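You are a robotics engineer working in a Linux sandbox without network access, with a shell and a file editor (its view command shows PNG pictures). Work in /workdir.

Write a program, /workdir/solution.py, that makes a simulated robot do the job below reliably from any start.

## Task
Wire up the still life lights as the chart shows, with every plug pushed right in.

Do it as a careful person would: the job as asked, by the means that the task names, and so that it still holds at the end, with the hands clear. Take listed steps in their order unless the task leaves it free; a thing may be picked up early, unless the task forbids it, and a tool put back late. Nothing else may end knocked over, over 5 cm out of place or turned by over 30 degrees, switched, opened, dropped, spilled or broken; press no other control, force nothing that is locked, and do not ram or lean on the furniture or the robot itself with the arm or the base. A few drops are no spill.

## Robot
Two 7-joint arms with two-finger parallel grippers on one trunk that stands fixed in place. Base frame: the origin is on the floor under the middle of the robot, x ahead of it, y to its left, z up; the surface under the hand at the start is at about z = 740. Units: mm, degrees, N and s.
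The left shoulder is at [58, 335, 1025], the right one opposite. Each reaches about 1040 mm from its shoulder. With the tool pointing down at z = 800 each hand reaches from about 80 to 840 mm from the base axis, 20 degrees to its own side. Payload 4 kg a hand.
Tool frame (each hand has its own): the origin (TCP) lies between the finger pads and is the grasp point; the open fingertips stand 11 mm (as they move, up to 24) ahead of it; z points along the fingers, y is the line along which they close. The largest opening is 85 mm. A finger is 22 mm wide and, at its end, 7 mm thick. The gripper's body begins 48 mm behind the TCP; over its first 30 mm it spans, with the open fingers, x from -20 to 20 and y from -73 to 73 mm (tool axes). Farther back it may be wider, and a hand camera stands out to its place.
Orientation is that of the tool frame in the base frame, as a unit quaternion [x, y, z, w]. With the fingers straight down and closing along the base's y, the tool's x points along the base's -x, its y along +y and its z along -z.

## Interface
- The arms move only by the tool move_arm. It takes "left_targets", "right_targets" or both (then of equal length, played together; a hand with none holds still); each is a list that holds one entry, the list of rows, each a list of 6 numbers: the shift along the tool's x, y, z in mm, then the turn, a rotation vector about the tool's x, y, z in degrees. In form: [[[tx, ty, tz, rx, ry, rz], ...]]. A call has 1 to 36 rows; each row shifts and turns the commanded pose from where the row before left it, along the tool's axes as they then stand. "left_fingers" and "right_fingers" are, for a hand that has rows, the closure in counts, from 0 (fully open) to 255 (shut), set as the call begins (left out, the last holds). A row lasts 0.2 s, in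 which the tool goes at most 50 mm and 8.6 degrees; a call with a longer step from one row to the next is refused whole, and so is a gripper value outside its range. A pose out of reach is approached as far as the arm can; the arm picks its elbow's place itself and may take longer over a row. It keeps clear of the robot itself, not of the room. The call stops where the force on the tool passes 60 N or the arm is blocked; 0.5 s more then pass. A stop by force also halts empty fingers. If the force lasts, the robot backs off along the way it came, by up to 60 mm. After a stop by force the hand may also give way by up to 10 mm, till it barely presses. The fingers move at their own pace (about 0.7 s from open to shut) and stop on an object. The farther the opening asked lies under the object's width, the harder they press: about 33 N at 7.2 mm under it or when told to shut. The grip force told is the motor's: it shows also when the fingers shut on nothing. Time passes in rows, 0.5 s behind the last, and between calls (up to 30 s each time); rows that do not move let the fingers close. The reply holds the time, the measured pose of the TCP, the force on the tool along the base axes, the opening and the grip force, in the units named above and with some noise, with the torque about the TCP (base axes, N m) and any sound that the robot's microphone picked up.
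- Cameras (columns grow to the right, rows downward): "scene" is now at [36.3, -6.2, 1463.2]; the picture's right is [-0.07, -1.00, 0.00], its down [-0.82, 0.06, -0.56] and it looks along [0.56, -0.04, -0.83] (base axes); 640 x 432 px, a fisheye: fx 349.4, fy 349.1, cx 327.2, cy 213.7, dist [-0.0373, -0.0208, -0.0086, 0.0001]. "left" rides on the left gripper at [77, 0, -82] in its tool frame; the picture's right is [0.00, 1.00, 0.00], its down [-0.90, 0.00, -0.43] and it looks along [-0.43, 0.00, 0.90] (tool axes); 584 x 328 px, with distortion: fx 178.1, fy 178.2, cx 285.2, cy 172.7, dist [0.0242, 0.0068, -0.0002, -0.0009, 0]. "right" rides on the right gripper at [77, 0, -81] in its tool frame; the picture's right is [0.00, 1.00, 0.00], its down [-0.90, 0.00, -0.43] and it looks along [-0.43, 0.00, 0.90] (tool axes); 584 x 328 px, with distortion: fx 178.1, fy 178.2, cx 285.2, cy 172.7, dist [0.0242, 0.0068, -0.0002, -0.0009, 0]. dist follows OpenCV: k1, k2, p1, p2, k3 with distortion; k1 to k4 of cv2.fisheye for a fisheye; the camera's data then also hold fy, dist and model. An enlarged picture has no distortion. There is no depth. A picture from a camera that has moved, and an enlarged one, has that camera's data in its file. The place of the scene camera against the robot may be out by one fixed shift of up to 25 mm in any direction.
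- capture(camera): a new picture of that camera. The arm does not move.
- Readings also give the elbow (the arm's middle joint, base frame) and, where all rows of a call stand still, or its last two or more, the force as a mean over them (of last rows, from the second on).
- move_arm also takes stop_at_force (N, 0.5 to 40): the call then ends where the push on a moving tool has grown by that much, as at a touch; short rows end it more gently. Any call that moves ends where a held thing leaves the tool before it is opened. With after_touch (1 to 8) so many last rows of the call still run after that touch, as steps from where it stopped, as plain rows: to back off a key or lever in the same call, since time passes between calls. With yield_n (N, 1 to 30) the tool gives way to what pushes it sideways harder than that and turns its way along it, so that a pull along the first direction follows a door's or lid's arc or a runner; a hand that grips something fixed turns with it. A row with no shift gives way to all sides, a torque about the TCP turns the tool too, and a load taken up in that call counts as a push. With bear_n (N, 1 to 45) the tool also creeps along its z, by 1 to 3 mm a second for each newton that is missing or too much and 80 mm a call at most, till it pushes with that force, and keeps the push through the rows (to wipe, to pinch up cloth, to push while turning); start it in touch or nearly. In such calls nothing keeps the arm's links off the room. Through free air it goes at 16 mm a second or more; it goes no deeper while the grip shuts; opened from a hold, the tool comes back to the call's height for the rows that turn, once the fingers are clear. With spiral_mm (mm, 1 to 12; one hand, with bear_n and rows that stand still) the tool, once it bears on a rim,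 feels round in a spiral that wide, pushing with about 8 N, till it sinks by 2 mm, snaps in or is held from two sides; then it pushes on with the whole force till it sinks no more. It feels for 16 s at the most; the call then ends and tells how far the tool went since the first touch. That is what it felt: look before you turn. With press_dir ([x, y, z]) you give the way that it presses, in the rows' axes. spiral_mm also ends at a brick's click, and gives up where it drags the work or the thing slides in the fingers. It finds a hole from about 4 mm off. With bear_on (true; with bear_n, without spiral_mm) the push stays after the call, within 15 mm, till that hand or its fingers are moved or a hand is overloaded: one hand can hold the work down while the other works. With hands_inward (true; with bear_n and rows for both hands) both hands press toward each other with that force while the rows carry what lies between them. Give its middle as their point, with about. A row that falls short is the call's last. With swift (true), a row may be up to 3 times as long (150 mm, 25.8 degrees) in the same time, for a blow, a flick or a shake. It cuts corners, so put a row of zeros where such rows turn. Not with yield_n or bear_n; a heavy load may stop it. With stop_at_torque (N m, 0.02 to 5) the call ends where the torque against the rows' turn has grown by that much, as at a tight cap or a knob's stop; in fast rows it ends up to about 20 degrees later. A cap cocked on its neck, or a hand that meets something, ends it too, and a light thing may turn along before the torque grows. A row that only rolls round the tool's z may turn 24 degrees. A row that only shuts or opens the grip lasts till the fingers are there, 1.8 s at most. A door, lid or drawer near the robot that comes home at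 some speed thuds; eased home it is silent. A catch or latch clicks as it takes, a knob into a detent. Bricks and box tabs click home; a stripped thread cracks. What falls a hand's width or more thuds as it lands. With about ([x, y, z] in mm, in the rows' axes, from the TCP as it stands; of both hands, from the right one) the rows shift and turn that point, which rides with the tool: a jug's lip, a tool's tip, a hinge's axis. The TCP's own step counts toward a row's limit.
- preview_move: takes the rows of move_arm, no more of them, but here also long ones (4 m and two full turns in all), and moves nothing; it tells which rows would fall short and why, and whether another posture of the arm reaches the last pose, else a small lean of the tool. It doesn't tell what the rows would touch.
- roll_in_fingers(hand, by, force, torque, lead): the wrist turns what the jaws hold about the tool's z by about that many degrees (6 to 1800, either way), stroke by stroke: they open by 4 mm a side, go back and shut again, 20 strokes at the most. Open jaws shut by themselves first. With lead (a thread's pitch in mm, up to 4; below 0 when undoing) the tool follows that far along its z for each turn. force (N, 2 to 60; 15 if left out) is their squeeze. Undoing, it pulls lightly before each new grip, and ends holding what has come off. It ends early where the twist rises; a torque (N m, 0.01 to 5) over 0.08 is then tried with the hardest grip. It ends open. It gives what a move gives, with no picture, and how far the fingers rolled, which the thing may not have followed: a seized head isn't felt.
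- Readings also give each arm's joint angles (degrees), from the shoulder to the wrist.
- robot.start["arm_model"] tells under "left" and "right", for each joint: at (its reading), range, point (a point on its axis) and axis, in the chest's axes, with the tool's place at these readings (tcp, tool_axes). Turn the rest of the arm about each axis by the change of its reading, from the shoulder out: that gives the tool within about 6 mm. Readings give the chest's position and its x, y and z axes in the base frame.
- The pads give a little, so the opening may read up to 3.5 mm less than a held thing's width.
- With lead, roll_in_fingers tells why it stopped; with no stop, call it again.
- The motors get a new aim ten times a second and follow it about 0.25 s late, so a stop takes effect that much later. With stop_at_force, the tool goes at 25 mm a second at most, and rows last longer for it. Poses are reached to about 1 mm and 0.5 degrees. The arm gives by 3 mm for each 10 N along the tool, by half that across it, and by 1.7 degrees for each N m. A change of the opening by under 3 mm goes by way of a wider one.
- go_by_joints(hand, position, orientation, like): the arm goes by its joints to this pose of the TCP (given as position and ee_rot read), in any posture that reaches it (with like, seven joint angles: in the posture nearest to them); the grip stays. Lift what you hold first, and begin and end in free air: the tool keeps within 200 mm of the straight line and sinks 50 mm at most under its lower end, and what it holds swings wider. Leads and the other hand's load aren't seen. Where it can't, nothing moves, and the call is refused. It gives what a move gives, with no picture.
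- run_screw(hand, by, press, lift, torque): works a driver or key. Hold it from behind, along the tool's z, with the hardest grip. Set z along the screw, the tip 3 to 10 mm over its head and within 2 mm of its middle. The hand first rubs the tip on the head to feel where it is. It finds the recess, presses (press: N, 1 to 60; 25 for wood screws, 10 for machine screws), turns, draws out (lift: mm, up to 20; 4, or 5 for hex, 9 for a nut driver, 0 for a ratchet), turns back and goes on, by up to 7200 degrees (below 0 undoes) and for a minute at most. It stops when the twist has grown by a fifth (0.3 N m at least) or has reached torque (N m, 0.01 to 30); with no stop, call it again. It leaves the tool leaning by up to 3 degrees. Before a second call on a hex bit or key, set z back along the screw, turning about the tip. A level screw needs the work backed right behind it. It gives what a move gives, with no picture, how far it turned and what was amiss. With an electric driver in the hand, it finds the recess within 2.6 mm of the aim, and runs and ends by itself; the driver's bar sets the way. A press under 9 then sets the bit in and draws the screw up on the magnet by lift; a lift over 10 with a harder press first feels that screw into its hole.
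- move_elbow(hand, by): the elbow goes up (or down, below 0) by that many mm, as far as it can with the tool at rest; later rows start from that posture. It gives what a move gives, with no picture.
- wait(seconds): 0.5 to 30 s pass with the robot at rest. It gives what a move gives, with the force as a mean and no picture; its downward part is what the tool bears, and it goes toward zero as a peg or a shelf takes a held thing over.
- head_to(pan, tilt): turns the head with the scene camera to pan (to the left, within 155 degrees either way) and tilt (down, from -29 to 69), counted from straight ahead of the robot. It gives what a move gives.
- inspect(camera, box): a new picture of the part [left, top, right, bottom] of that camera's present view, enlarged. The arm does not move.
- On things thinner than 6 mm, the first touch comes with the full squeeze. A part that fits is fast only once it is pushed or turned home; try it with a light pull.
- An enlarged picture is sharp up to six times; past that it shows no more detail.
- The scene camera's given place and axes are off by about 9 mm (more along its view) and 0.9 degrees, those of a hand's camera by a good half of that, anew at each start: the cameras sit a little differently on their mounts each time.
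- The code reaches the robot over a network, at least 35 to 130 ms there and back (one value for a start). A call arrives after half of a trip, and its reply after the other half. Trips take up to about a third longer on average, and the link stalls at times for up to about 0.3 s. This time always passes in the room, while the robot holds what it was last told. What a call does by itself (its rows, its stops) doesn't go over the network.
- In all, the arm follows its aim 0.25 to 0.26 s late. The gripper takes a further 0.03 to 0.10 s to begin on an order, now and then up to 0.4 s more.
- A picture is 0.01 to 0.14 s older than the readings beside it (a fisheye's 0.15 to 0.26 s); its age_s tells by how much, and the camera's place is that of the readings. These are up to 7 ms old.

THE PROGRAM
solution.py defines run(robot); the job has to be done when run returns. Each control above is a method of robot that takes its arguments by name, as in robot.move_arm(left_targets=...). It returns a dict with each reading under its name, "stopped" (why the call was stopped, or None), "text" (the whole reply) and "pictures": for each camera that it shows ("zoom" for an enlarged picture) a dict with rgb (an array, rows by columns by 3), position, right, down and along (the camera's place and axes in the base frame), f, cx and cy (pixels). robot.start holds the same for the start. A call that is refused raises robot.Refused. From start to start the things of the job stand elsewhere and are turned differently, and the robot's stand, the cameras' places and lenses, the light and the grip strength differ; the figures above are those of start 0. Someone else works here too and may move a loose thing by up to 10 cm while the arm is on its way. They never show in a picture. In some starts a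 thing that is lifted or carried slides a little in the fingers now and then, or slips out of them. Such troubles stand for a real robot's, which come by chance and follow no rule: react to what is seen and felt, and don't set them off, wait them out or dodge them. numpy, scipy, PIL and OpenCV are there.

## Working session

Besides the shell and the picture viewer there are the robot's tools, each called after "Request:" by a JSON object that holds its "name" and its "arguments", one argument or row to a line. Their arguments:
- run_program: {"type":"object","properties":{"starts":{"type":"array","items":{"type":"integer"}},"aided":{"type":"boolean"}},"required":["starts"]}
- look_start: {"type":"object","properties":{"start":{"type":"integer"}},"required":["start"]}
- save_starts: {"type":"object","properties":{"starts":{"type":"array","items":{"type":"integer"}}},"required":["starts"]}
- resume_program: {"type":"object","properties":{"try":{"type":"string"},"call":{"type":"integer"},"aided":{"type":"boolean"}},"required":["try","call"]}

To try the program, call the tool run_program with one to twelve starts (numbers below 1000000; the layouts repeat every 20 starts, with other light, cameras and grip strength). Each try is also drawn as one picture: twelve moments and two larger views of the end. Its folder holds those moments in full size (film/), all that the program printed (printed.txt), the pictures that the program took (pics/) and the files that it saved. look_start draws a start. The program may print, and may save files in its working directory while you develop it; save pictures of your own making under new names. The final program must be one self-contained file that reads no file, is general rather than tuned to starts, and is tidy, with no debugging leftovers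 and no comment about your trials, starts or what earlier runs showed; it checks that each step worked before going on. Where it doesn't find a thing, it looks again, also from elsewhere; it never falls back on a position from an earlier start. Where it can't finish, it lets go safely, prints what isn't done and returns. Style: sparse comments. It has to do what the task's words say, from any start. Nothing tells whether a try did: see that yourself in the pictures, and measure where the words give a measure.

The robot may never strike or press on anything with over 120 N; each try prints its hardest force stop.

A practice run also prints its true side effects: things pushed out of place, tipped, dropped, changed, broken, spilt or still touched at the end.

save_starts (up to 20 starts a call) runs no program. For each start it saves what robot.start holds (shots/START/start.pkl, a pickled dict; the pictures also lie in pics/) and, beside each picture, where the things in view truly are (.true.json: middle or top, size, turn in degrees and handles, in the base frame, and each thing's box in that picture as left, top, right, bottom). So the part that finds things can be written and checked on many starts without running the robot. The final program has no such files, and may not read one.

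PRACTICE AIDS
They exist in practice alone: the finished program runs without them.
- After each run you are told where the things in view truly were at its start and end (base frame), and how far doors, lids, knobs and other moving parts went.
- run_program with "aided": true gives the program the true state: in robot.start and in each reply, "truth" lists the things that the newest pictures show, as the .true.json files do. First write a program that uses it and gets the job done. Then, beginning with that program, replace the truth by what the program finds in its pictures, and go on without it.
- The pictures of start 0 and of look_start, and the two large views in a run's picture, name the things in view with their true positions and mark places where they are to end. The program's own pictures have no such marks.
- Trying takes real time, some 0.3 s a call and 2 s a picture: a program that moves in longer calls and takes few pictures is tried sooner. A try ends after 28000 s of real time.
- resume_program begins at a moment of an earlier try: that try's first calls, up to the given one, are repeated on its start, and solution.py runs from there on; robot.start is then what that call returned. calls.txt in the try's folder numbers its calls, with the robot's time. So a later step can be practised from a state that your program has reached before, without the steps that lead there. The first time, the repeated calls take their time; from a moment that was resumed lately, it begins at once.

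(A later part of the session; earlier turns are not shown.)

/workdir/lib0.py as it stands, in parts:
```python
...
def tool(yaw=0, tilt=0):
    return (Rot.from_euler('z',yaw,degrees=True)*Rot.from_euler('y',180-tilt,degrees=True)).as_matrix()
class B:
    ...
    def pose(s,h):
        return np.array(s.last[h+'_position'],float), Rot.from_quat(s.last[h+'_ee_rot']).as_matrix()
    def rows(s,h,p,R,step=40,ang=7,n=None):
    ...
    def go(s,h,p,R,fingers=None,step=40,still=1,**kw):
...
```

```bash
cd /workdir; ls runs/*; grep ^go runs/003*/printed.txt | cut -c1-200
```

```text
runs/002_start0:
calls.txt
film
film.png
pics
printed.txt
solution.py

runs/003_start0:
D.pkl
calls.txt
film
film.png
pics
printed.txt
solution.py
go left [ 450.  420. 1040.] -> [ 450.   418.3 1040.2] ang [-0.11  0.11  0.  ] F [-0.3, -0.1, 0.0] T [0.0, -0.02, 0.0] w 85.1 0.1 None t 1.8 []
go right [600.   0. 860.] -> [599.2  -1.7 857.9] ang [0.   0.02 0.  ] F [0.0, 1.2, 0.1] T [0.02, 0.04, 0.01] w 85.1 0.0 None t 4.6 []
go right [600.   0. 800.] -> [5.992e+02 2.000e-01 8.001e+02] ang [0.   0.02 0.  ] F [0.9, 0.3, -0.5] T [0.04, 0.0, -0.01] w 85.1 0.1 None t 6.3 []
go right [640.   0. 830.] -> [642.    1.1 831.6] ang [-0.    0.11 -0.11] F [0.6, -0.1, 0.0] T [0.0, 0.02, -0.01] w 85.1 0.1 None t 8.6 []
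go right [620. -30. 830.] -> [619.2 -29.4 830. ] ang [ 0.06 -0.    0.28] F [-0.6, 0.0, 0.2] T [0.0, 0.01, -0.03] w 85.1 0.0 None t 10.9 []
go right [620.  30. 830.] -> [620.   30.4 831.1] ang [ 0.03 -0.14 -0.18] F [-0.7, -0.5, -0.1] T [0.0, 0.02, 0.0] w 85.1 0.1 None t 13.9 []
go right [560.   0. 830.] -> [ 5.609e+02 -6.000e-01  8.309e+02] ang [-0.23  0.1   0.02] F [0.5, 0.6, -0.7] T [0.04, -0.01, 0.0] w 85.1 0.1 None t 16.2 []
go right [ 600. -185.  860.] -> [ 601.5 -185.9  859.2] ang [0.   0.02 0.  ] F [-0.1, -0.6, -0.6] T [0.03, -0.01, -0.03] w 85.1 0.1 None t 18.4 []
go right [ 620. -185.  800.] -> [ 619.3 -183.9  798.3] ang [ 0.12 -0.24  0.1 ] F [0.0, -0.2, 1.2] T [0.07, 0.01, 0.0] w 85.1 0.0 None t 20.4 []
go right [ 600. -290.  860.] -> [ 596.5 -290.7  860.7] ang [-0.25  0.13 -0.05] F [-0.7, -0.4, 0.0] T [0.01, 0.06, 0.02] w 85.1 0.1 None t 22.4 []
go right [ 620. -290.  800.] -> [ 620.4 -288.2  799. ] ang [ 0.33 -0.02 -0.14] F [0.5, -0.1, 0.2] T [0.02, 0.0, -0.02] w 85.1 0.1 None t 24.5 []
go right [ 480. -400.  830.] -> [ 482.  -402.2  831.3] ang [-0.23 -0.11  0.23] F [-0.3, 0.4, -0.3] T [0.03, 0.0, -0.01] w 85.1 0.2 None t 26.8 []
go right [ 482.  -402.2  831.3] -> [ 481.8 -403.3  831.4] ang [-0.23 -0.11 -0.34] F [-0.3, -0.3, 0.2] T [0.02, 0.01, 0.0] w 43.0 0.1 None t 28.6 []
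go right [ 481.8 -403.3  831.4] -> [ 482.1 -402.3  831.5] ang [ 0.23 -0.    0.23] F [-0.1, -1.0, 0.1] T [0.01, -0.01, -0.01] w 21.8 0.1 None t 30.4 []
go right [ 482.1 -402.3  831.5] -> [ 482.1 -402.3  831.6] ang [ 0.23 -0.    0.23] F [-0.4, 0.7, -0.5] T [-0.04, 0.02, 0.03] w 13.7 0.1 None t 32.3 []
go right [ 482.1 -402.3  831.6] -> [ 482.4 -402.3  831.1] ang [-0.11 -0.   -0.34] F [0.4, -1.1, -0.2] T [0.0, 0.01, -0.01] w 0.2 26.7 None t 34.1 []
go right [ 482.4 -402.3  931.1] -> [ 483.7 -400.1  929.9] ang [-0.11  0.34  0.23] F [-0.5, -0.5, 0.4] T [0.01, 0.04, 0.03] w 84.8 0.0 None t 36.0 []
go right [ 450. -420. 1040.] -> [ 449.4 -422.1 1041.9] ang [ 0.23  0.11 -0.23] F [0.0, 0.2, 0.7] T [0.0, 0.0, -0.01] w 84.8 0.2 None t 37.4 []
go left [600.   0. 860.] -> [600.2   2.1 860.6] ang [ 0.22  0.13 -0.06] F [-0.1, 0.1, 0.0] T [0.0, 0.02, -0.02] w 85.1 0.0 None t 41.0 []
go left [600.   0. 800.] -> [ 6.001e+02 -6.000e-01  8.006e+02] ang [-0.3   0.02  0.2 ] F [-0.5, 0.3, -0.8] T [0.0, 0.03, 0.03] w 85.1 0.1 None t 42.6 []
go left [640.   0. 830.] -> [6.386e+02 1.000e-01 8.284e+02] ang [ 0.23 -0.23 -0.  ] F [0.2, 0.0, -1.0] T [0.0, -0.01, -0.03] w 85.1 0.2 None t 45.0 []
go left [620. -30. 830.] -> [621.5 -30.3 830.6] ang [ 0.13  0.02 -0.09] F [-0.4, 0.7, -0.3] T [-0.02, 0.01, -0.02] w 85.1 0.1 None t 47.2 []
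go left [620.  30. 830.] -> [620.1  30.8 830. ] ang [0.22 0.42 0.13] F [0.1, 0.7, -0.3] T [0.02, 0.0, -0.03] w 85.1 0.0 None t 50.3 []
go left [560.   0. 830.] -> [5.602e+02 2.000e-01 8.300e+02] ang [-0.25 -0.24 -0.21] F [0.3, -0.1, 0.1] T [0.0, -0.01, -0.02] w 85.1 0.1 None t 52.5 []
go left [600. 190. 860.] -> [600.4 191.3 860.9] ang [-0.06  0.13 -0.22] F [-0.3, 0.0, 1.0] T [-0.03, -0.01, 0.01] w 85.1 0.0 None t 54.8 []
go left [620. 190. 800.] -> [618.9 189.9 800.2] ang [ 0.01 -0.02  0.11] F [0.3, -0.5, 0.2] T [0.01, 0.0, 0.01] w 85.1 0.1 None t 56.7 []
go left [600. 306. 860.] -> [600.  305.  860.4] ang [-0.08 -0.09  0.14] F [-1.1, 0.2, 0.1] T [0.0, -0.03, 0.0] w 85.1 0.0 None t 58.8 []
go left [620. 306. 800.] -> [619.2 305.9 799.7] ang [ 0.   -0.13  0.  ] F [-0.2, 0.4, 0.3] T [0.0, 0.0, 0.01] w 85.1 0.0 None t 60.8 []
go left [480. 400. 830.] -> [478.4 400.3 828.9] ang [0.   0.34 0.  ] F [-0.4, -0.5, 0.0] T [0.01, 0.01, -0.01] w 85.1 0.0 None t 63.0 []
go left [478.4 400.3 828.9] -> [478.5 400.3 828.9] ang [ 0.   -0.23  0.  ] F [-0.6, 0.1, 0.4] T [0.0, -0.01, -0.03] w 42.6 0.1 None t 64.9 []
go left [478.5 400.3 828.9] -> [479.6 400.2 829.5] ang [ 0.   -0.23  0.  ] F [0.4, -0.2, 0.3] T [-0.02, -0.01, -0.01] w 21.7 0.1 None t 66.8 []
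go left [479.6 400.2 829.5] -> [479.6 400.1 829.5] ang [0.   0.34 0.  ] F [-0.3, 0.2, 0.9] T [-0.01, -0.04, -0.01] w 13.3 0.1 None t 68.6 []
go left [479.6 400.1 829.5] -> [479.6 400.1 829.5] ang [ 0.   -0.23  0.  ] F [0.0, 1.2, -0.4] T [0.01, -0.05, 0.0] w 0.1 23.3 None t 70.5 []
go left [479.6 400.1 929.5] -> [479.7 399.5 929. ] ang [ 0.23  0.34 -0.  ] F [0.2, -0.5, 0.2] T [-0.02, 0.04, -0.01] w 84.9 0.1 None t 72.3 []
```

```bash
cd /workdir; python3 - <<'EOF'
import pickle,cv2,numpy as np
D=pickle.load(open('runs/003_start0/D.pkl','rb'))
ims=[]
for i,p in enumerate(D[:16]):
    im=p['rgb'][:,:,::-1].copy(); cv2.putText(im,f"{i} {p['tag']}",(4,14),0,.5,(0,255,255),1)
    im=cv2.copyMakeBorder(im,0,330-im.shape[0],0,586-im.shape[1],0); ims.append(im)
ims=ims[1:]
cv2.imwrite('tmp/a.png',np.vstack([np.hstack(ims[i:i+3]) for i in range(0,15,3)]))
for t in D[2]['truth']: print(t)
EOF
```

```text
{'name': 'green lead', 'centre': [513.0, 130.0, 742.0], 'corners': [[447.0, 121.0, 742.0], [539.0, 56.0, 742.0], [598.0, 159.0, 746.0], [476.0, 193.0, 742.0]], 'top_z': 746.0}
{'name': 'green plug', 'centre': [584.0, 214.0, 746.0], 'size': [13.0, 13.0, 46.0], 'yaw': -54.0, 'tilt': 90, 'foot_top_z': [740.0, 753.0]}
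{'name': 'green plug', 'centre': [613.0, 173.0, 746.0], 'size': [13.0, 13.0, 46.0], 'yaw': -48.0, 'tilt': 90, 'foot_top_z': [740.0, 753.0]}
{'name': 'white lead', 'centre': [497.0, 35.0, 744.0], 'corners': [[447.0, 80.0, 744.0], [454.0, -27.0, 742.0], [575.0, -8.0, 746.0], [523.0, 99.0, 749.0]], 'top_z': 749.0}
{'name': 'white plug', 'centre': [609.0, 33.0, 746.0], 'size': [13.0, 13.0, 46.0], 'yaw': -100.0, 'tilt': 90, 'foot_top_z': [739.0, 754.0]}
{'name': 'white plug', 'centre': [595.0, -14.0, 746.0], 'size': [13.0, 13.0, 46.0], 'yaw': -106.0, 'tilt': 90, 'foot_top_z': [740.0, 753.0]}
{'name': 'black lead', 'centre': [488.0, -139.0, 742.0], 'corners': [[421.0, -140.0, 742.0], [505.0, -214.0, 742.0], [576.0, -119.0, 746.0], [460.0, -72.0, 742.0]], 'top_z': 746.0}
{'name': 'black plug', 'centre': [570.0, -65.0, 746.0], 'size': [13.0, 13.0, 46.0], 'yaw': -61.0, 'tilt': 90, 'foot_top_z': [740.0, 753.0]}
{'name': 'black plug', 'centre': [594.0, -109.0, 746.0], 'size': [13.0, 13.0, 46.0], 'yaw': -61.0, 'tilt': 90, 'foot_top_z': [740.0, 753.0]}
{'name': 'yellow lead', 'centre': [425.0, -266.0, 740.0], 'corners': [[364.0, -236.0, 731.0], [416.0, -340.0, 743.0], [513.0, -280.0, 746.0], [415.0, -195.0, 743.0]], 'top_z': 746.0}
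{'name': 'yellow plug', 'centre': [528.0, -230.0, 746.0], 'size': [13.0, 13.0, 46.0], 'yaw': -84.0, 'tilt': 90, 'foot_top_z': [739.0, 754.0]}
{'name': 'yellow plug', 'centre': [533.0, -278.0, 746.0], 'size': [13.0, 13.0, 46.0], 'yaw': -84.0, 'tilt': 90, 'foot_top_z': [739.0, 754.0]}
{'name': 'lamp dimmer', 'centre': [726.0, -3.0, 777.0], 'size': [210.0, 100.0, 75.0], 'yaw': -96.0, 'tilt': 0, 'foot_top_z': [740.0, 815.0]}
{'name': 'blue spotlight', 'centre': [750.0, -185.0, 807.0], 'size': [79.0, 129.0, 134.0], 'yaw': -90.0, 'tilt': 0, 'foot_top_z': [740.0, 874.0]}
{'name': 'battery pack', 'centre': [735.0, 190.0, 782.0], 'size': [100.0, 100.0, 85.0], 'yaw': -90.0, 'tilt': 0, 'foot_top_z': [740.0, 825.0]}
{'name': 'cream spotlight', 'centre': [749.0, -290.0, 807.0], 'size': [70.0, 128.0, 134.0], 'yaw': -90.0, 'tilt': 0, 'foot_top_z': [740.0, 874.0]}
```

View /workdir/tmp/a.png

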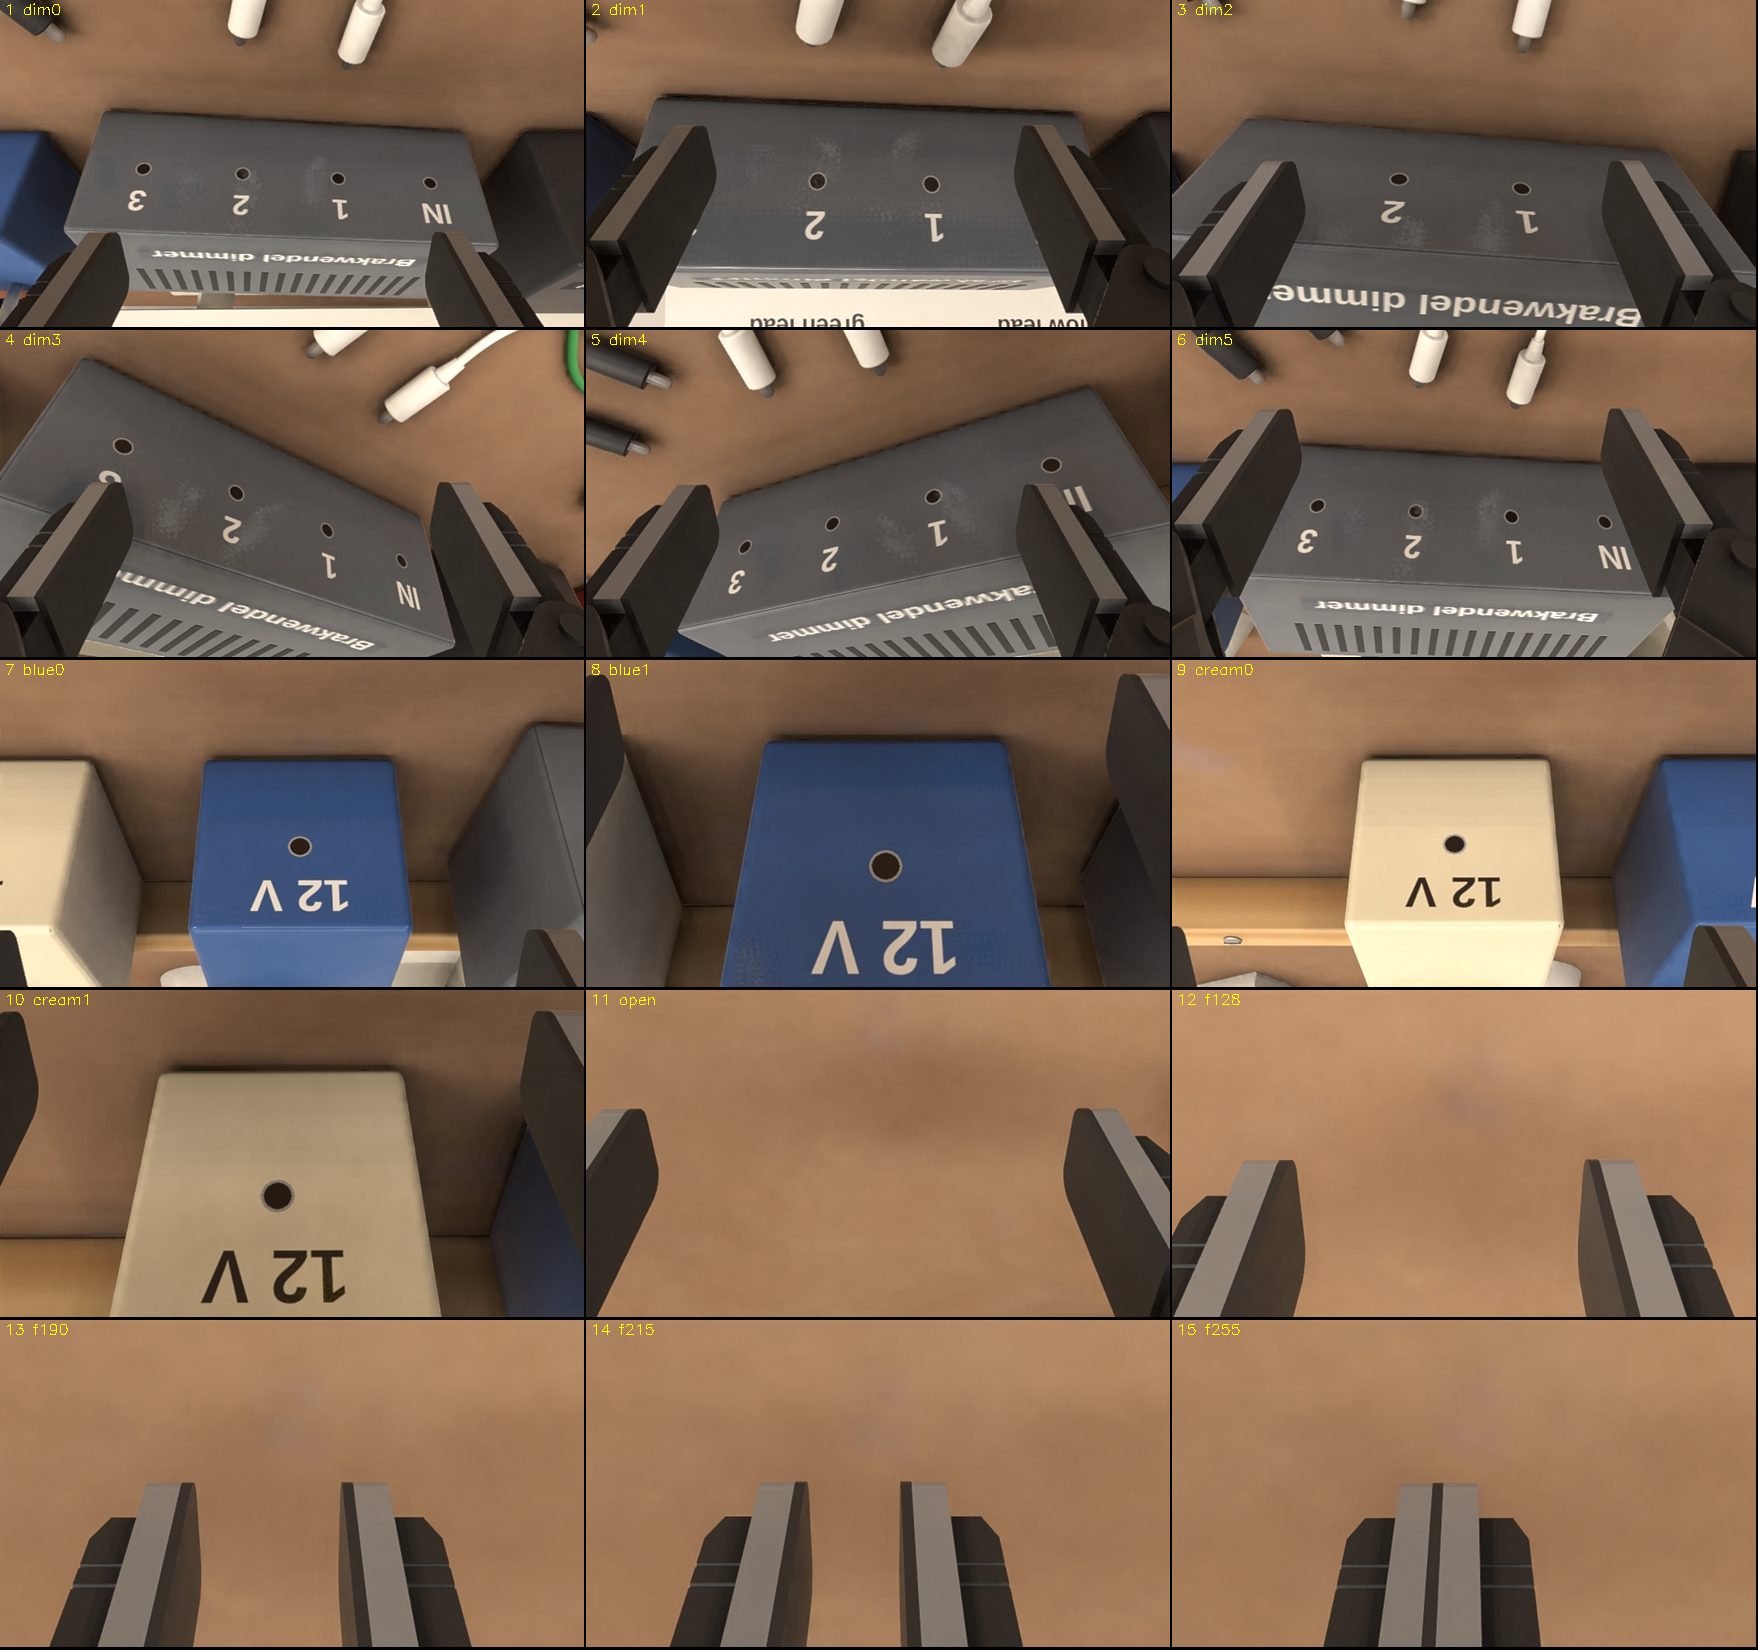

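```bash
cd /workdir; cat > ba0.py <<'EOF'
import pickle,cv2,numpy as np
from scipy.spatial.transform import Rotation as Rot
from scipy.optimize import least_squares
from scipy import ndimage as ndi
np.set_printoptions(precision=2,suppress=True,linewidth=200)
D=pickle.load(open('runs/003_start0/D.pkl','rb'))
def cam(p,e=np.zeros(6)):
    R=np.array([p['right'],p['down'],p['along']]).T
    u,_,vt=np.linalg.svd(R);R=u@vt
    return p['position']+R@e[:3],R@Rot.from_rotvec(np.radians(e[3:6])).as_matrix()
def proj(p,X,e=np.zeros(7)):
    C,R=cam(p,e);v=(np.atleast_2d(X)-C)@R
    return np.array([p['cx'],p['cy']])+p['f']*(1+e[6])*v[:,:2]/v[:,2:]
a=np.radians(-6); n=np.array([np.cos(a),np.sin(a),0]); t=np.array([-n[1],n[0],0]); c=np.array([726,-3,780])-50*n
S={'IN':c+75*t,'1':c+25*t,'2':c-25*t,'3':c-75*t,'blue':[700,-185,780],'cream':[700,-290,780],'bat':[685,190,780],'red':[690,306,780]}
obs=[]
for i,p in enumerate(D):
    g=p['rgb'].astype(np.float32).mean(2)
    for k,X in S.items():
        if not (p['tag'].startswith(k) or (p['tag'].startswith('dim') and k in('IN','1','2','3'))): continue
        u=proj(p,X)[0]; d=np.linalg.norm(np.array(X)-p['position']); r=3*p['f']/d
        if not(10<u[0]<574 and 10<u[1]<317): continue
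        # ring blobs
        th=cv2.morphologyEx(g,cv2.MORPH_BLACKHAT,cv2.getStructuringElement(cv2.MORPH_ELLIPSE,(int(r*2.6)|1,)*2))
        sm=ndi.gaussian_filter(th,r*.5); yy,xx=np.mgrid[:g.shape[0],:g.shape[1]]
        sm[np.hypot(xx-u[0],yy-u[1])>4*r]=0
        v,uu=np.unravel_index(sm.argmax(),sm.shape)
        ang=np.linspace(0,2*np.pi,48,endpoint=False); rr=np.arange(.3*r,1.7*r,.1)
        pr=ndi.map_coordinates(g,[v+np.outer(np.sin(ang),rr),uu+np.outer(np.cos(ang),rr)],order=3)
        j=np.gradient(pr,axis=1).argmax(1); P=np.c_[uu+np.cos(ang)*rr[j],v+np.sin(ang)*rr[j]].astype(np.float32)
        (ex,ey),(A,Bb),phi=cv2.fitEllipse(P)
        Q=(P-[ex,ey])@Rot.from_euler('z',phi,degrees=True).as_matrix()[:2,:2]; res=(np.hypot(Q[:,0]/(A/2),Q[:,1]/(Bb/2))-1).std()
        z=((np.array(X)-p['position'])@p['along'])
        print(i,p['hand'],p['tag'],k,u,np.array([ex,ey]),np.array([A,Bb])*z/p['f'],round(res,3))
        if res<.04: obs.append((i,k,ex,ey))
names=list(S)
def f(x,usef):
    E={'right':x[:7].copy(),'left':x[7:14].copy()}
    if not usef: E['right'][6]=E['left'][6]=0
    X=x[14:].reshape(-1,3)
    return np.concatenate([proj(D[i],X[names.index(k)],E[D[i]['hand']])[0]-[u,v] for i,k,u,v in obs])
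for usef in (0,1):
    r=least_squares(f,np.r_[np.zeros(14),np.ravel([S[k] for k in names])],args=(usef,),loss='soft_l1')
    print(r.x[:7],r.x[7:14],r.x[6]*100,r.x[13]*100);print(dict(zip(names,r.x[14:].reshape(-1,3))));print(r.fun.std(),r.fun.reshape(-1,2).T)
EOF
python3 ba0.py
```

```text
1 right dim0 IN [432.83 183.36] [429.61 182.74] [4.82 6.77] 0.015
1 right dim0 1 [343.2 178.5] [337.63 178.24] [5.24 6.46] 0.013
1 right dim0 2 [249.96 173.44] [242.24 173.45] [5.42 6.53] 0.015
1 right dim0 3 [152.9  168.17] [143.07 168.56] [5.11 6.79] 0.011
2 right dim1 IN [457.72 184.45] [472.05 175.05] [3.04 9.02] 0.232
2 right dim1 1 [351.94 181.22] [344.87 183.88] [6.17 6.92] 0.013
2 right dim1 2 [241.13 177.84] [231.16 180.77] [6.42 6.81] 0.011
2 right dim1 3 [124.93 174.29] [137.89 176.32] [6.58 6.81] 0.248
3 right dim2 IN [473.01 195.83] [497.9  195.22] [5.92 8.91] 0.194
3 right dim2 1 [356.88 186.26] [349.13 188.28] [4.1  6.73] 0.014
3 right dim2 2 [237.67 176.43] [226.56 178.79] [4.17 6.67] 0.016
3 right dim2 3 [115.25 166.34] [117.12 166.66] [4.83 7.16] 0.192
4 right dim3 IN [405.7  229.55] [401.1 230.5] [3.3  7.13] 0.025
4 right dim3 1 [333.85 198.83] [326.75 199.87] [4.   6.79] 0.021
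4 right dim3 2 [246.45 161.45] [235.98 162.53] [4.77 6.62] 0.013
4 right dim3 3 [137.83 115.01] [122.74 115.9 ] [5.18 6.99] 0.011
5 right dim4 IN [469.13 133.24] [464.92 134.65] [5.3  7.14] 0.014
5 right dim4 1 [353.89 164.12] [346.89 166.2 ] [5.15 6.6 ] 0.017
5 right dim4 2 [254.47 190.75] [245.98 193.39] [4.49 6.75] 0.018
5 right dim4 3 [167.82 213.97] [158.56 216.71] [3.81 7.09] 0.017
6 right dim5 IN [435.45 189.81] [432.29 191.77] [5.07 7.33] 0.013
6 right dim5 1 [344.13 184.26] [338.96 186.44] [5.65 6.72] 0.017
6 right dim5 2 [250.31 178.57] [243.25 180.95] [5.92 6.56] 0.012
6 right dim5 3 [153.87 172.71] [145.08 175.41] [5.44 7.16] 0.014
7 right blue0 blue [295.16 207.3 ] [299.5  186.08] [5.93 7.01] 0.01
8 right blue1 blue [294.44 228.45] [299.24 205.66] [6.84 7.08] 0.012
9 right cream0 cream [292.31 204.37] [282.19 183.78] [5.93 6.91] 0.013
10 right cream1 cream [293.45 227.89] [293.32 269.58] [5.48 7.19] 0.339
17 left dim0 IN [430.6  184.78] [437.74 184.7 ] [4.7  6.68] 0.015
17 left dim0 1 [341.17 180.16] [346.63 179.64] [5.04 6.38] 0.012
17 left dim0 2 [248.01 175.34] [252.06 174.44] [5.23 6.49] 0.014
17 left dim0 3 [150.86 170.32] [153.64 168.97] [5.1  6.69] 0.015
18 left dim1 IN [458.04 186.76] [453.33 207.87] [4.38 7.12] 0.272
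18 left dim1 1 [351.83 182.94] [357.77 184.18] [6.06 6.9 ] 0.014
18 left dim1 2 [240.67 178.94] [244.34 179.44] [6.44 6.68] 0.015
18 left dim1 3 [124.18 174.75] [102.1  163.29] [5.64 7.13] 0.349
19 left dim2 IN [474.83 194.14] [490.74 191.07] [6.44 7.79] 0.255
19 left dim2 1 [357.69 184.91] [364.29 185.58] [4.1  6.75] 0.016
19 left dim2 2 [237.14 175.42] [240.96 175.53] [4.16 6.66] 0.012
19 left dim2 3 [113.02 165.64] [ 84.19 171.89] [ 4.   11.68] 0.279
20 left dim3 IN [405.46 228.32] [411.48 230.59] [3.07 7.04] 0.023
20 left dim3 1 [333.42 197.6 ] [338.35 198.87] [3.68 6.73] 0.014
20 left dim3 2 [245.76 160.23] [249.25 160.24] [4.45 6.54] 0.016
20 left dim3 3 [136.8  113.77] [138.69 112.29] [4.91 6.84] 0.01
21 left dim4 IN [465.73 135.81] [475.9  135.04] [5.22 7.21] 0.011
21 left dim4 1 [350.28 165.89] [356.76 165.71] [5.2  6.55] 0.015
21 left dim4 2 [250.65 191.85] [254.54 192.09] [4.53 6.72] 0.015
21 left dim4 3 [163.8  214.48] [165.86 214.83] [3.85 7.05] 0.018
22 left dim5 IN [434.52 189.93] [441.07 192.75] [4.95 7.44] 0.014
22 left dim5 1 [342.74 184.48] [347.31 186.7 ] [5.53 6.77] 0.011
22 left dim5 2 [248.6  178.89] [251.4  180.55] [6.01 6.4 ] 0.012
22 left dim5 3 [152.   173.16] [153.19 174.26] [5.43 7.05] 0.012
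23 left bat0 bat [290.89 183.8 ] [298.   183.97] [5.55 6.53] 0.012
24 left bat1 bat [291.88 197.33] [298.78 202.3 ] [6.33 6.69] 0.012
25 left red0 red [290.49 193.05] [283.34 221.32] [4.84 9.52] 0.291
26 left red1 red [291.4  210.47] [277.13 259.88] [3.68 9.33] 0.25
[  5.07  -0.6    3.94  -0.46  -0.43   0.13 -55.6 ] [-1.6   1.95  2.9   0.17 -0.3  -0.32  6.67] -5560.411660424974 666.7712572596226
{'IN': array([684.5 ,  76.89, 780.44]), '1': array([679.16,  26.98, 780.66]), '2': array([674.01, -22.87, 780.78]), '3': array([668.61, -72.59, 781.04]), 'blue': array([ 684.82, -180.14,  781.22]), 'cream': array([ 616.9 , -288.45,  819.75]), 'bat': array([688.41, 189.72, 779.35]), 'red': array([669.96, 417.59, 831.06])}
0.2653287672071042 [[-0.08 -0.09 -0.14 -0.05  0.05  0.18  0.   -0.08  0.13  0.17  0.02  0.1   0.22  0.12  0.22  0.18 -0.18 -0.3  -0.36 -0.35  0.35 -0.24  0.   -0.08 -0.01 -0.12 -0.18 -0.13 -0.08 -0.08 -0.14 -0.03
   0.15  0.12  0.04 -0.12 -0.04  0.15  0.01  0.11  0.19  0.18  0.17 -0.1   0.07]
 [-0.12 -0.1   0.04  0.09 -0.25 -0.15  0.07 -0.03  0.59  0.68  0.73  0.81 -0.68 -0.47 -0.49 -0.35  0.03 -0.   -0.02 -0.13  0.1  -0.06  0.   -0.09 -0.07 -0.07 -0.07  0.05  0.18  0.04 -0.16 -0.44
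  -0.42 -0.41 -0.58  0.71  0.55  0.35  0.32  0.03  0.06  0.05  0.01  0.05 -0.03]]
[ 5.07 -0.47  4.81 -0.4  -0.44  0.13 -0.  ] [-1.59  2.02  3.55  0.21 -0.3  -0.32 -0.  ] -0.4721454887835076 -0.3472530382055009
{'IN': array([684.43,  76.9 , 780.38]), '1': array([679.14,  26.98, 780.57]), '2': array([673.99, -22.86, 780.69]), '3': array([668.54, -72.58, 780.98]), 'blue': array([ 685.59, -180.13,  780.67]), 'cream': array([ 636.47, -288.92,  808.58]), 'bat': array([688.82, 189.72, 778.99]), 'red': array([640.93, 435.36, 807.99])}
0.26402419038302977 [[-0.15 -0.12 -0.1   0.03  0.07  0.16  0.03 -0.11  0.17  0.19  0.03  0.05  0.26  0.11  0.2   0.15 -0.21 -0.32 -0.33 -0.32  0.33 -0.23  0.   -0.13 -0.04 -0.09 -0.14 -0.12 -0.1  -0.07 -0.15  0.02
   0.16  0.13  0.03 -0.1  -0.06  0.13 -0.03  0.09  0.17  0.19  0.2  -0.09  0.07]
 [-0.09 -0.09  0.04  0.1  -0.25 -0.15  0.1  -0.01  0.59  0.67  0.72  0.76 -0.72 -0.48 -0.5  -0.35  0.02 -0.02 -0.03 -0.13  0.09 -0.06 -0.   -0.08 -0.06 -0.07 -0.05  0.04  0.17  0.07 -0.13 -0.44
  -0.42 -0.42 -0.62  0.68  0.53  0.35  0.32  0.02  0.05  0.04  0.02  0.04 -0.03]]
```

```bash
cd /workdir; cat lib0.py > solution.py; cat >> solution.py <<'EOF'
def run(robot):
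    b=B(robot); h='right'
    b.go(h,[560,-380,800],tool(0,0),fingers=180,still=3)
    def mv(rows,**kw):
        r=robot.move_arm(right_targets=[rows],**kw); b.last=r
        print(np.sum(rows,0),r[h+'_position'],r[h+'_ee_rot'],r[h+'_ft_force'],r[h+'_wrist_torque'],r[h+'_gripper_width'],r['stopped'],r['time']); return r
    mv([[0]*6]*2)
    for ax in (0,1,2):
        for s in (.3,.3,.3,.3,.3,-.3,-.3,-.3,-.3,-.3,1,1,-1,-1):
            row=[0]*6; row[ax]=s; mv([row])
    r=mv([[0,0,4,0,0,0]]*12,stop_at_force=3); print(r['text'])
    mv([[0]*6]*3)
    mv([[0,0,-.5,0,0,0]]+[[0]*6]*3)
    mv([[0,0,-.5,0,0,0]]+[[0]*6]*3)
    mv([[0,0,-.5,0,0,0]]+[[0]*6]*3)
    mv([[0,0,-.5,0,0,0]]+[[0]*6]*3)
    mv([[0,0,-5,0,0,0]]+[[0]*6]*3,right_fingers=215)
    r=mv([[0,0,1,0,0,0]]*12,stop_at_force=3); print(r['text'])
    mv([[0]*6]*3)
    b.go(h,[560,-380,780],tool(0,10),still=3)
    r=mv([[0,0,1,0,0,0]]*25,stop_at_force=3); print(r['text'])
    mv([[0]*6]*3)
    b.go(h,[560,-380,800],tool(0,10),still=3)
EOF
```

```text
(no output)
```

Request:
{"name": "run_program", "arguments": {
  "starts": [0]
}}

```text
start 0: the program ran to its end; ended at 59 s after 57 calls; force stops 0; side effects: none; picture: runs/004_start0/film.png
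truly, at the start (base frame, mm): green lead middle [513.0, 130.0, 742.0]; green plug middle [584.0, 214.0, 746.0], turned -54.0 degrees; green plug middle [613.0, 173.0, 746.0], turned -48.0 degrees; white lead middle [497.0, 35.0, 744.0]; white plug middle [609.0, 33.0, 746.0], turned -100.0 degrees; white plug middle [595.0, -14.0, 746.0], turned -106.0 degrees; black lead middle [488.0, -139.0, 742.0]; black plug middle [570.0, -65.0, 746.0], turned -61.0 degrees; black plug middle [594.0, -109.0, 746.0], turned -61.0 degrees; yellow lead middle [425.0, -266.0, 740.0]; yellow plug middle [528.0, -230.0, 746.0], turned -84.0 degrees; yellow plug middle [533.0, -278.0, 746.0], turned -84.0 degrees; cream spotlight middle [749.0, -290.0, 807.0], turned -90.0 degrees; red spotlight middle [732.0, 306.0, 807.0], turned -89.0 degrees; blue spotlight middle [750.0, -185.0, 807.0], turned -90.0 degrees; battery pack middle [735.0, 190.0, 782.0], turned -90.0 degrees
truly, at the end (base frame, mm): green lead middle [513.0, 130.0, 742.0]; green plug middle [584.0, 214.0, 746.0], turned -54.0 degrees; green plug middle [613.0, 173.0, 746.0], turned -48.0 degrees; white lead middle [497.0, 35.0, 744.0]; white plug middle [609.0, 33.0, 746.0], turned -100.0 degrees; white plug middle [595.0, -14.0, 746.0], turned -106.0 degrees; black lead middle [488.0, -139.0, 742.0]; black plug middle [570.0, -65.0, 746.0], turned -61.0 degrees; black plug middle [594.0, -109.0, 746.0], turned -61.0 degrees; yellow lead middle [425.0, -266.0, 740.0]; yellow plug middle [528.0, -230.0, 746.0], turned -84.0 degrees; yellow plug middle [533.0, -278.0, 746.0], turned -84.0 degrees; cream spotlight middle [749.0, -290.0, 807.0], turned -90.0 degrees; blue spotlight middle [750.0, -185.0, 807.0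], turned -90.0 degrees; red spotlight middle [732.0, 306.0, 807.0], turned -89.0 degrees; battery pack middle [735.0, 190.0, 782.0], turned -90.0 degrees
8.7, 82.7, 19.7, 79.9, 149.0]
left_elbow: [227.5, 394.2, 1402.9]
right_position: [560.2, -380.4, 764.3]
right_ee_rot: [-0.002, 1.0, 0.0, 0.001]
right_ft_force: [0.0, 0.5, 0.9]
right_wrist_torque: [-0.01, 0.0, -0.05]
right_gripper_width: 13.4
right_finger_force: 0.0
right_joint angles: [-28.5, 53.4, -38.7, 93.6, 42.2, 48.4, 152.1]
right_elbow: [352.2, -496.7, 1278.0]
right joints allow a turn about the tool's z of: [360.0, -40.0]
chest position: [0.0, -0.1, 1024.8]
chest axes: [[1.0, 0.0, 0.0], [0.0, 1.0, 0.0], [0.0, 0.0, 1.0]]
head pan, tilt: [-3.8, 55.8]
stopped in row 9 (right hand): the force on the tool changed by as much as was asked; the commanded pose now lies on the row's line, as far along as the tool got
[0 0 0 0 0 0] [560.2, -380.4, 764.3] [-0.001, 1.0, -0.001, 0.002] [-0.2, 0.4, 0.3] [-0.01, 0.02, 0.01] 13.4 None 51.0
go right [ 560. -380.  780.] -> [ 559.6 -380.4  779.4] ang [ 0.09 -0.24 -0.24] F [-0.2, 0.6, 0.8] T [-0.03, -0.01, 0.01] w 13.4 0.1 None t 52.6 []
[ 0  0 25  0  0  0] [562.6, -379.2, 765.8] [0.002, 0.996, 0.001, 0.085] [-0.1, -0.1, 0.4] [-0.01, 0.0, 0.01] 13.4 stopped in row 17 (right hand): the force on the tool changed by as much as was asked; the commanded pose now lies on the row's line, as far along as the tool got 56.5
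time: 56.5
left_position: [492.7, 228.9, 1041.7]
left_ee_rot: [0.0, 1.0, 0.0, 0.0]
left_ft_force: [-0.6, 0.5, -0.4]
left_wrist_torque: [-0.02, 0.0, 0.01]
left_gripper_width: 85.1
left_finger_force: 0.0
left_joint angles: [-18.2, 26.2, -48.7, 82.7, 19.7, 79.9, 149.0]
left_elbow: [227.5, 394.2, 1402.9]
right_position: [562.6, -379.2, 765.8]
right_ee_rot: [0.002, 0.996, 0.001, 0.085]
right_ft_force: [-0.1, -0.1, 0.4]
right_wrist_torque: [-0.01, 0.0, 0.01]
right_gripper_width: 13.4
right_finger_force: 0.6
right_joint angles: [-28.6, 48.5, -34.7, 104.0, 49.5, 32.5, 143.6]
right_elbow: [327.4, -484.6, 1308.4]
right joints allow a turn about the tool's z of: [360.0, -50.0]
chest position: [0.0, -0.1, 1024.8]
chest axes: [[1.0, 0.0, 0.0], [0.0, 1.0, 0.0], [0.0, 0.0, 1.0]]
head pan, tilt: [-3.8, 55.8]
stopped in row 17 (right hand): the force on the tool changed by as much as was asked; the commanded pose now lies on the row's line, as far along as the tool got
[0 0 0 0 0 0] [562.6, -379.2, 765.8] [0.002, 0.996, 0.001, 0.085] [0.4, 0.7, 0.5] [0.02, -0.01, -0.02] 13.4 None 57.7
go right [ 560. -380.  800.] -> [ 560.  -381.5  798.5] ang [0.03 0.1  0.34] F [0.3, -0.1, 0.6] T [-0.01, -0.01, 0.02] w 13.4 0.0 None t 59.1 []
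```

```bash
cd /workdir; grep -v '^left\|^chest\|^head\|elbow' runs/004*/printed.txt | cut -c1-200
```

```text
go right [ 560. -380.  800.] -> [ 560.2 -380.8  798.8] ang [-0.11  0.23  0.11] F [-0.2, -0.1, 0.1] T [0.02, 0.0, 0.01] w 25.4 0.0 None t 2.6 []
[0 0 0 0 0 0] [560.3, -380.8, 799.0] [-0.001, 1.0, -0.001, 0.002] [1.2, 0.1, 0.2] [0.04, 0.01, 0.0] 25.4 None 3.5
[0.3 0.  0.  0.  0.  0. ] [560.3, -380.7, 799.0] [-0.001, 1.0, -0.001, 0.002] [0.3, -0.3, 0.3] [-0.01, -0.02, -0.01] 25.4 None 4.3
[0.3 0.  0.  0.  0.  0. ] [559.7, -380.7, 799.1] [-0.001, 1.0, -0.001, 0.002] [1.0, 0.3, -0.4] [0.0, 0.04, 0.03] 25.4 None 5.1
[0.3 0.  0.  0.  0.  0. ] [559.5, -380.2, 798.9] [-0.001, 1.0, -0.001, 0.002] [0.2, 0.3, -0.7] [-0.01, 0.03, 0.01] 25.4 None 5.9
[0.3 0.  0.  0.  0.  0. ] [558.6, -379.9, 799.9] [-0.001, 1.0, -0.001, 0.002] [-0.4, 0.6, -0.1] [0.0, -0.02, -0.01] 25.4 None 6.6
[0.3 0.  0.  0.  0.  0. ] [558.6, -379.9, 799.8] [-0.001, 1.0, -0.001, 0.002] [-0.6, -0.2, 0.0] [0.0, 0.0, 0.01] 25.4 None 7.4
[-0.3  0.   0.   0.   0.   0. ] [558.6, -379.9, 799.8] [-0.001, 1.0, -0.001, 0.002] [0.0, 0.6, -0.1] [-0.01, -0.02, -0.01] 25.4 None 8.2
[-0.3  0.   0.   0.   0.   0. ] [558.6, -379.9, 799.8] [-0.001, 1.0, -0.001, 0.002] [-0.5, -0.5, -0.1] [0.0, 0.01, -0.03] 25.4 None 9.0
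[-0.3  0.   0.   0.   0.   0. ] [559.6, -380.1, 798.8] [-0.001, 1.0, -0.001, 0.001] [0.1, 0.6, 0.1] [0.0, 0.01, 0.01] 25.4 None 9.7
[-0.3  0.   0.   0.   0.   0. ] [559.6, -380.1, 798.9] [-0.001, 1.0, -0.001, 0.002] [-0.5, -0.7, -0.6] [-0.01, 0.04, 0.02] 25.4 None 10.5
[-0.3  0.   0.   0.   0.   0. ] [559.6, -380.1, 798.9] [-0.001, 1.0, -0.001, 0.002] [-1.0, -0.4, 0.2] [0.01, -0.01, -0.03] 25.4 None 11.3
[1 0 0 0 0 0] [558.6, -381.2, 799.9] [-0.001, 1.0, -0.001, 0.002] [1.0, 0.0, -0.6] [0.02, -0.04, 0.01] 25.4 None 12.1
[1 0 0 0 0 0] [558.6, -381.2, 799.8] [-0.001, 1.0, -0.001, 0.002] [0.4, -0.3, -0.1] [0.04, 0.01, 0.03] 25.4 None 12.8
[-1  0  0  0  0  0] [559.4, -381.0, 799.4] [-0.001, 1.0, -0.001, 0.001] [0.0, -1.0, 0.0] [0.03, 0.01, 0.03] 25.4 None 13.6
[-1  0  0  0  0  0] [560.3, -380.9, 799.6] [-0.001, 1.0, -0.001, 0.002] [0.0, 0.6, -0.1] [0.0, 0.0, 0.0] 25.4 None 14.4
[0.  0.3 0.  0.  0.  0. ] [560.5, -379.9, 799.5] [-0.002, 1.0, -0.001, 0.002] [-0.4, 0.2, -1.1] [0.01, -0.03, -0.02] 25.4 None 15.2
[0.  0.3 0.  0.  0.  0. ] [560.5, -380.0, 799.5] [-0.001, 1.0, -0.001, 0.002] [0.3, 0.1, 0.2] [0.05, -0.01, -0.01] 25.4 None 15.9
[0.  0.3 0.  0.  0.  0. ] [560.5, -380.0, 799.5] [-0.001, 1.0, -0.001, 0.002] [-0.8, -0.1, -0.1] [0.02, 0.04, 0.02] 25.4 None 16.7
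[0.  0.3 0.  0.  0.  0. ] [560.4, -378.7, 799.3] [-0.002, 1.0, -0.001, 0.002] [-0.7, -0.4, 0.0] [-0.01, 0.03, 0.01] 25.4 None 17.5
[0.  0.3 0.  0.  0.  0. ] [560.4, -378.8, 799.3] [-0.001, 1.0, -0.001, 0.002] [-0.7, -0.4, 0.2] [-0.01, 0.01, 0.0] 25.4 None 18.3
[ 0.  -0.3  0.   0.   0.   0. ] [560.4, -378.8, 799.3] [-0.001, 1.0, -0.001, 0.002] [-0.3, -0.6, 0.5] [-0.01, 0.0, -0.01] 25.4 None 19.0
[ 0.  -0.3  0.   0.   0.   0. ] [560.4, -378.8, 799.3] [-0.001, 1.0, -0.001, 0.002] [0.1, -0.5, -0.8] [-0.03, -0.01, -0.01] 25.4 None 19.8
[ 0.  -0.3  0.   0.   0.   0. ] [560.4, -378.8, 799.3] [-0.001, 1.0, -0.001, 0.002] [0.2, 0.9, -0.7] [0.0, -0.01, -0.01] 25.4 None 20.6
[ 0.  -0.3  0.   0.   0.   0. ] [560.6, -380.1, 799.5] [-0.001, 1.0, -0.001, 0.002] [-0.3, 0.4, -0.3] [-0.01, -0.03, 0.01] 25.4 None 21.4
[ 0.  -0.3  0.   0.   0.   0. ] [560.6, -380.0, 799.5] [-0.001, 1.0, -0.001, 0.002] [-0.2, 0.7, 0.1] [-0.03, -0.02, 0.03] 25.4 None 22.1
[0 1 0 0 0 0] [560.3, -378.8, 799.5] [-0.001, 1.0, -0.001, 0.002] [-0.6, -0.3, -0.3] [0.01, -0.02, -0.01] 25.4 None 22.9
[0 1 0 0 0 0] [560.6, -377.6, 799.5] [-0.002, 1.0, -0.001, 0.002] [0.5, 1.5, -0.2] [-0.01, 0.03, 0.01] 25.4 None 23.7
[ 0 -1  0  0  0  0] [559.2, -378.7, 799.5] [-0.001, 1.0, -0.001, 0.002] [-0.1, -1.0, 0.1] [-0.01, -0.04, 0.0] 25.4 None 24.5
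[ 0 -1  0  0  0  0] [559.4, -379.9, 799.5] [-0.001, 1.0, -0.001, 0.002] [0.5, -0.1, -0.8] [0.01, 0.01, 0.01] 25.4 None 25.2
[0.  0.  0.3 0.  0.  0. ] [560.5, -379.7, 799.6] [-0.001, 1.0, -0.001, 0.002] [-0.6, -0.8, 0.0] [-0.01, 0.02, 0.02] 25.4 None 26.0
[0.  0.  0.3 0.  0.  0. ] [560.4, -379.7, 799.6] [-0.001, 1.0, -0.001, 0.002] [0.4, 0.3, 0.2] [0.0, 0.01, -0.01] 25.4 None 26.8
[0.  0.  0.3 0.  0.  0. ] [559.6, -379.8, 798.6] [-0.001, 1.0, -0.001, 0.001] [0.4, 0.3, -0.2] [0.02, 0.0, -0.01] 25.4 None 27.7
[0.  0.  0.3 0.  0.  0. ] [560.0, -379.6, 799.0] [-0.001, 1.0, -0.001, 0.002] [0.2, 0.4, -0.5] [-0.02, 0.02, 0.02] 25.4 None 28.5
[0.  0.  0.3 0.  0.  0. ] [559.7, -379.6, 797.7] [-0.001, 1.0, -0.001, 0.002] [0.3, -0.1, 0.7] [-0.03, 0.01, -0.03] 25.4 None 29.3
[ 0.   0.  -0.3  0.   0.   0. ] [559.8, -379.6, 797.9] [-0.001, 1.0, -0.001, 0.002] [0.6, -0.8, -0.2] [-0.01, -0.04, -0.01] 25.4 None 30.0
[ 0.   0.  -0.3  0.   0.   0. ] [559.8, -379.6, 797.9] [-0.001, 1.0, -0.001, 0.002] [-0.9, 0.8, 0.4] [0.0, 0.0, 0.0] 25.4 None 30.8
[ 0.   0.  -0.3  0.   0.   0. ] [559.8, -379.6, 799.3] [-0.001, 1.0, -0.001, 0.002] [-0.3, 0.6, 0.0] [-0.03, -0.01, 0.06] 25.4 None 31.6
[ 0.   0.  -0.3  0.   0.   0. ] [559.8, -379.6, 799.2] [-0.001, 1.0, -0.001, 0.002] [0.1, -0.5, -0.2] [0.02, -0.02, 0.01] 25.4 None 32.4
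[ 0.   0.  -0.3  0.   0.   0. ] [559.7, -379.6, 799.1] [-0.001, 1.0, -0.001, 0.002] [0.1, -0.1, -0.4] [0.01, 0.0, 0.03] 25.4 None 33.1
[0 0 1 0 0 0] [559.8, -379.6, 799.2] [-0.001, 1.0, -0.001, 0.002] [-0.1, -0.3, 0.5] [0.01, 0.0, -0.03] 25.4 None 33.9
[0 0 1 0 0 0] [560.1, -379.6, 797.0] [-0.001, 1.0, -0.001, 0.001] [0.0, -0.3, -1.1] [0.04, 0.0, -0.02] 25.4 None 34.7
[ 0  0 -1  0  0  0] [559.9, -379.6, 797.8] [-0.001, 1.0, -0.001, 0.002] [0.3, -0.3, 0.1] [-0.01, 0.01, -0.02] 25.4 None 35.5
[ 0  0 -1  0  0  0] [560.0, -379.7, 799.0] [-0.001, 1.0, -0.001, 0.002] [-0.5, 0.4, -0.2] [0.01, -0.01, 0.01] 25.4 None 36.2
[ 0  0 48  0  0  0] [559.9, -380.0, 763.9] [-0.002, 1.0, 0.0, 0.001] [-0.8, -0.6, 1.1] [0.04, 0.02, 0.01] 25.4 stopped in row 11 (right hand): the force on the tool changed by as much as was asked; th
time: 39.0
right_position: [559.9, -380.0, 763.9]
right_ee_rot: [-0.002, 1.0, 0.0, 0.001]
right_ft_force: [-0.8, -0.6, 1.1]
right_wrist_torque: [0.04, 0.02, 0.01]
right_gripper_width: 25.4
right_finger_force: 0.0
right_joint angles: [-28.5, 53.4, -38.7, 93.7, 42.3, 48.3, 152.1]
right joints allow a turn about the tool's z of: [360.0, -40.0]
stopped in row 11 (right hand): the force on the tool changed by as much as was asked; the commanded pose now lies on the row's line, as far along as the tool got
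[0 0 0 0 0 0] [560.0, -380.1, 763.9] [-0.001, 1.0, -0.001, 0.002] [0.8, 0.3, 0.0] [0.0, 0.02, -0.01] 25.4 None 40.2
[ 0.   0.  -0.5  0.   0.   0. ] [560.0, -380.1, 763.9] [-0.001, 1.0, -0.001, 0.002] [-0.5, -0.1, 0.6] [0.0, 0.0, 0.0] 25.4 None 41.5
[ 0.   0.  -0.5  0.   0.   0. ] [560.0, -380.1, 763.9] [-0.001, 1.0, -0.001, 0.002] [-0.6, 0.5, 0.8] [-0.01, -0.03, -0.02] 25.4 None 43.0
[ 0.   0.  -0.5  0.   0.   0. ] [560.1, -380.2, 765.0] [-0.001, 1.0, -0.001, 0.002] [-0.8, -0.2, 0.3] [-0.02, -0.02, 0.05] 25.4 None 44.4
[ 0.   0.  -0.5  0.   0.   0. ] [560.1, -380.2, 765.0] [-0.001, 1.0, -0.001, 0.002] [0.1, 0.8, 0.3] [0.01, -0.02, 0.01] 25.4 None 45.8
[ 0  0 -5  0  0  0] [559.9, -380.1, 770.1] [-0.001, 1.0, -0.001, 0.002] [-0.3, -0.2, -1.0] [0.01, 0.02, 0.02] 13.4 None 47.4
[ 0  0 12  0  0  0] [560.2, -380.4, 764.3] [-0.002, 1.0, 0.0, 0.001] [0.0, 0.5, 0.9] [-0.01, 0.0, -0.05] 13.4 stopped in row 9 (right hand): the force on the tool changed by as much as was asked; the 
time: 49.9
right_position: [560.2, -380.4, 764.3]
right_ee_rot: [-0.002, 1.0, 0.0, 0.001]
right_ft_force: [0.0, 0.5, 0.9]
right_wrist_torque: [-0.01, 0.0, -0.05]
right_gripper_width: 13.4
right_finger_force: 0.0
right_joint angles: [-28.5, 53.4, -38.7, 93.6, 42.2, 48.4, 152.1]
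right joints allow a turn about the tool's z of: [360.0, -40.0]
stopped in row 9 (right hand): the force on the tool changed by as much as was asked; the commanded pose now lies on the row's line, as far along as the tool got
[0 0 0 0 0 0] [560.2, -380.4, 764.3] [-0.001, 1.0, -0.001, 0.002] [-0.2, 0.4, 0.3] [-0.01, 0.02, 0.01] 13.4 None 51.0
go right [ 560. -380.  780.] -> [ 559.6 -380.4  779.4] ang [ 0.09 -0.24 -0.24] F [-0.2, 0.6, 0.8] T [-0.03, -0.01, 0.01] w 13.4 0.1 None t 52.6 []
[ 0  0 25  0  0  0] [562.6, -379.2, 765.8] [0.002, 0.996, 0.001, 0.085] [-0.1, -0.1, 0.4] [-0.01, 0.0, 0.01] 13.4 stopped in row 17 (right hand): the force on the tool changed by as much as was asked;
time: 56.5
right_position: [562.6, -379.2, 765.8]
right_ee_rot: [0.002, 0.996, 0.001, 0.085]
right_ft_force: [-0.1, -0.1, 0.4]
right_wrist_torque: [-0.01, 0.0, 0.01]
right_gripper_width: 13.4
right_finger_force: 0.6
right_joint angles: [-28.6, 48.5, -34.7, 104.0, 49.5, 32.5, 143.6]
right joints allow a turn about the tool's z of: [360.0, -50.0]
stopped in row 17 (right hand): the force on the tool changed by as much as was asked; the commanded pose now lies on the row's line, as far along as the tool got
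[0 0 0 0 0 0] [562.6, -379.2, 765.8] [0.002, 0.996, 0.001, 0.085] [0.4, 0.7, 0.5] [0.02, -0.01, -0.02] 13.4 None 57.7
go right [ 560. -380.  800.] -> [ 560.  -381.5  798.5] ang [0.03 0.1  0.34] F [0.3, -0.1, 0.6] T [-0.01, -0.01, 0.02] w 13.4 0.0 None t 59.1 []
```

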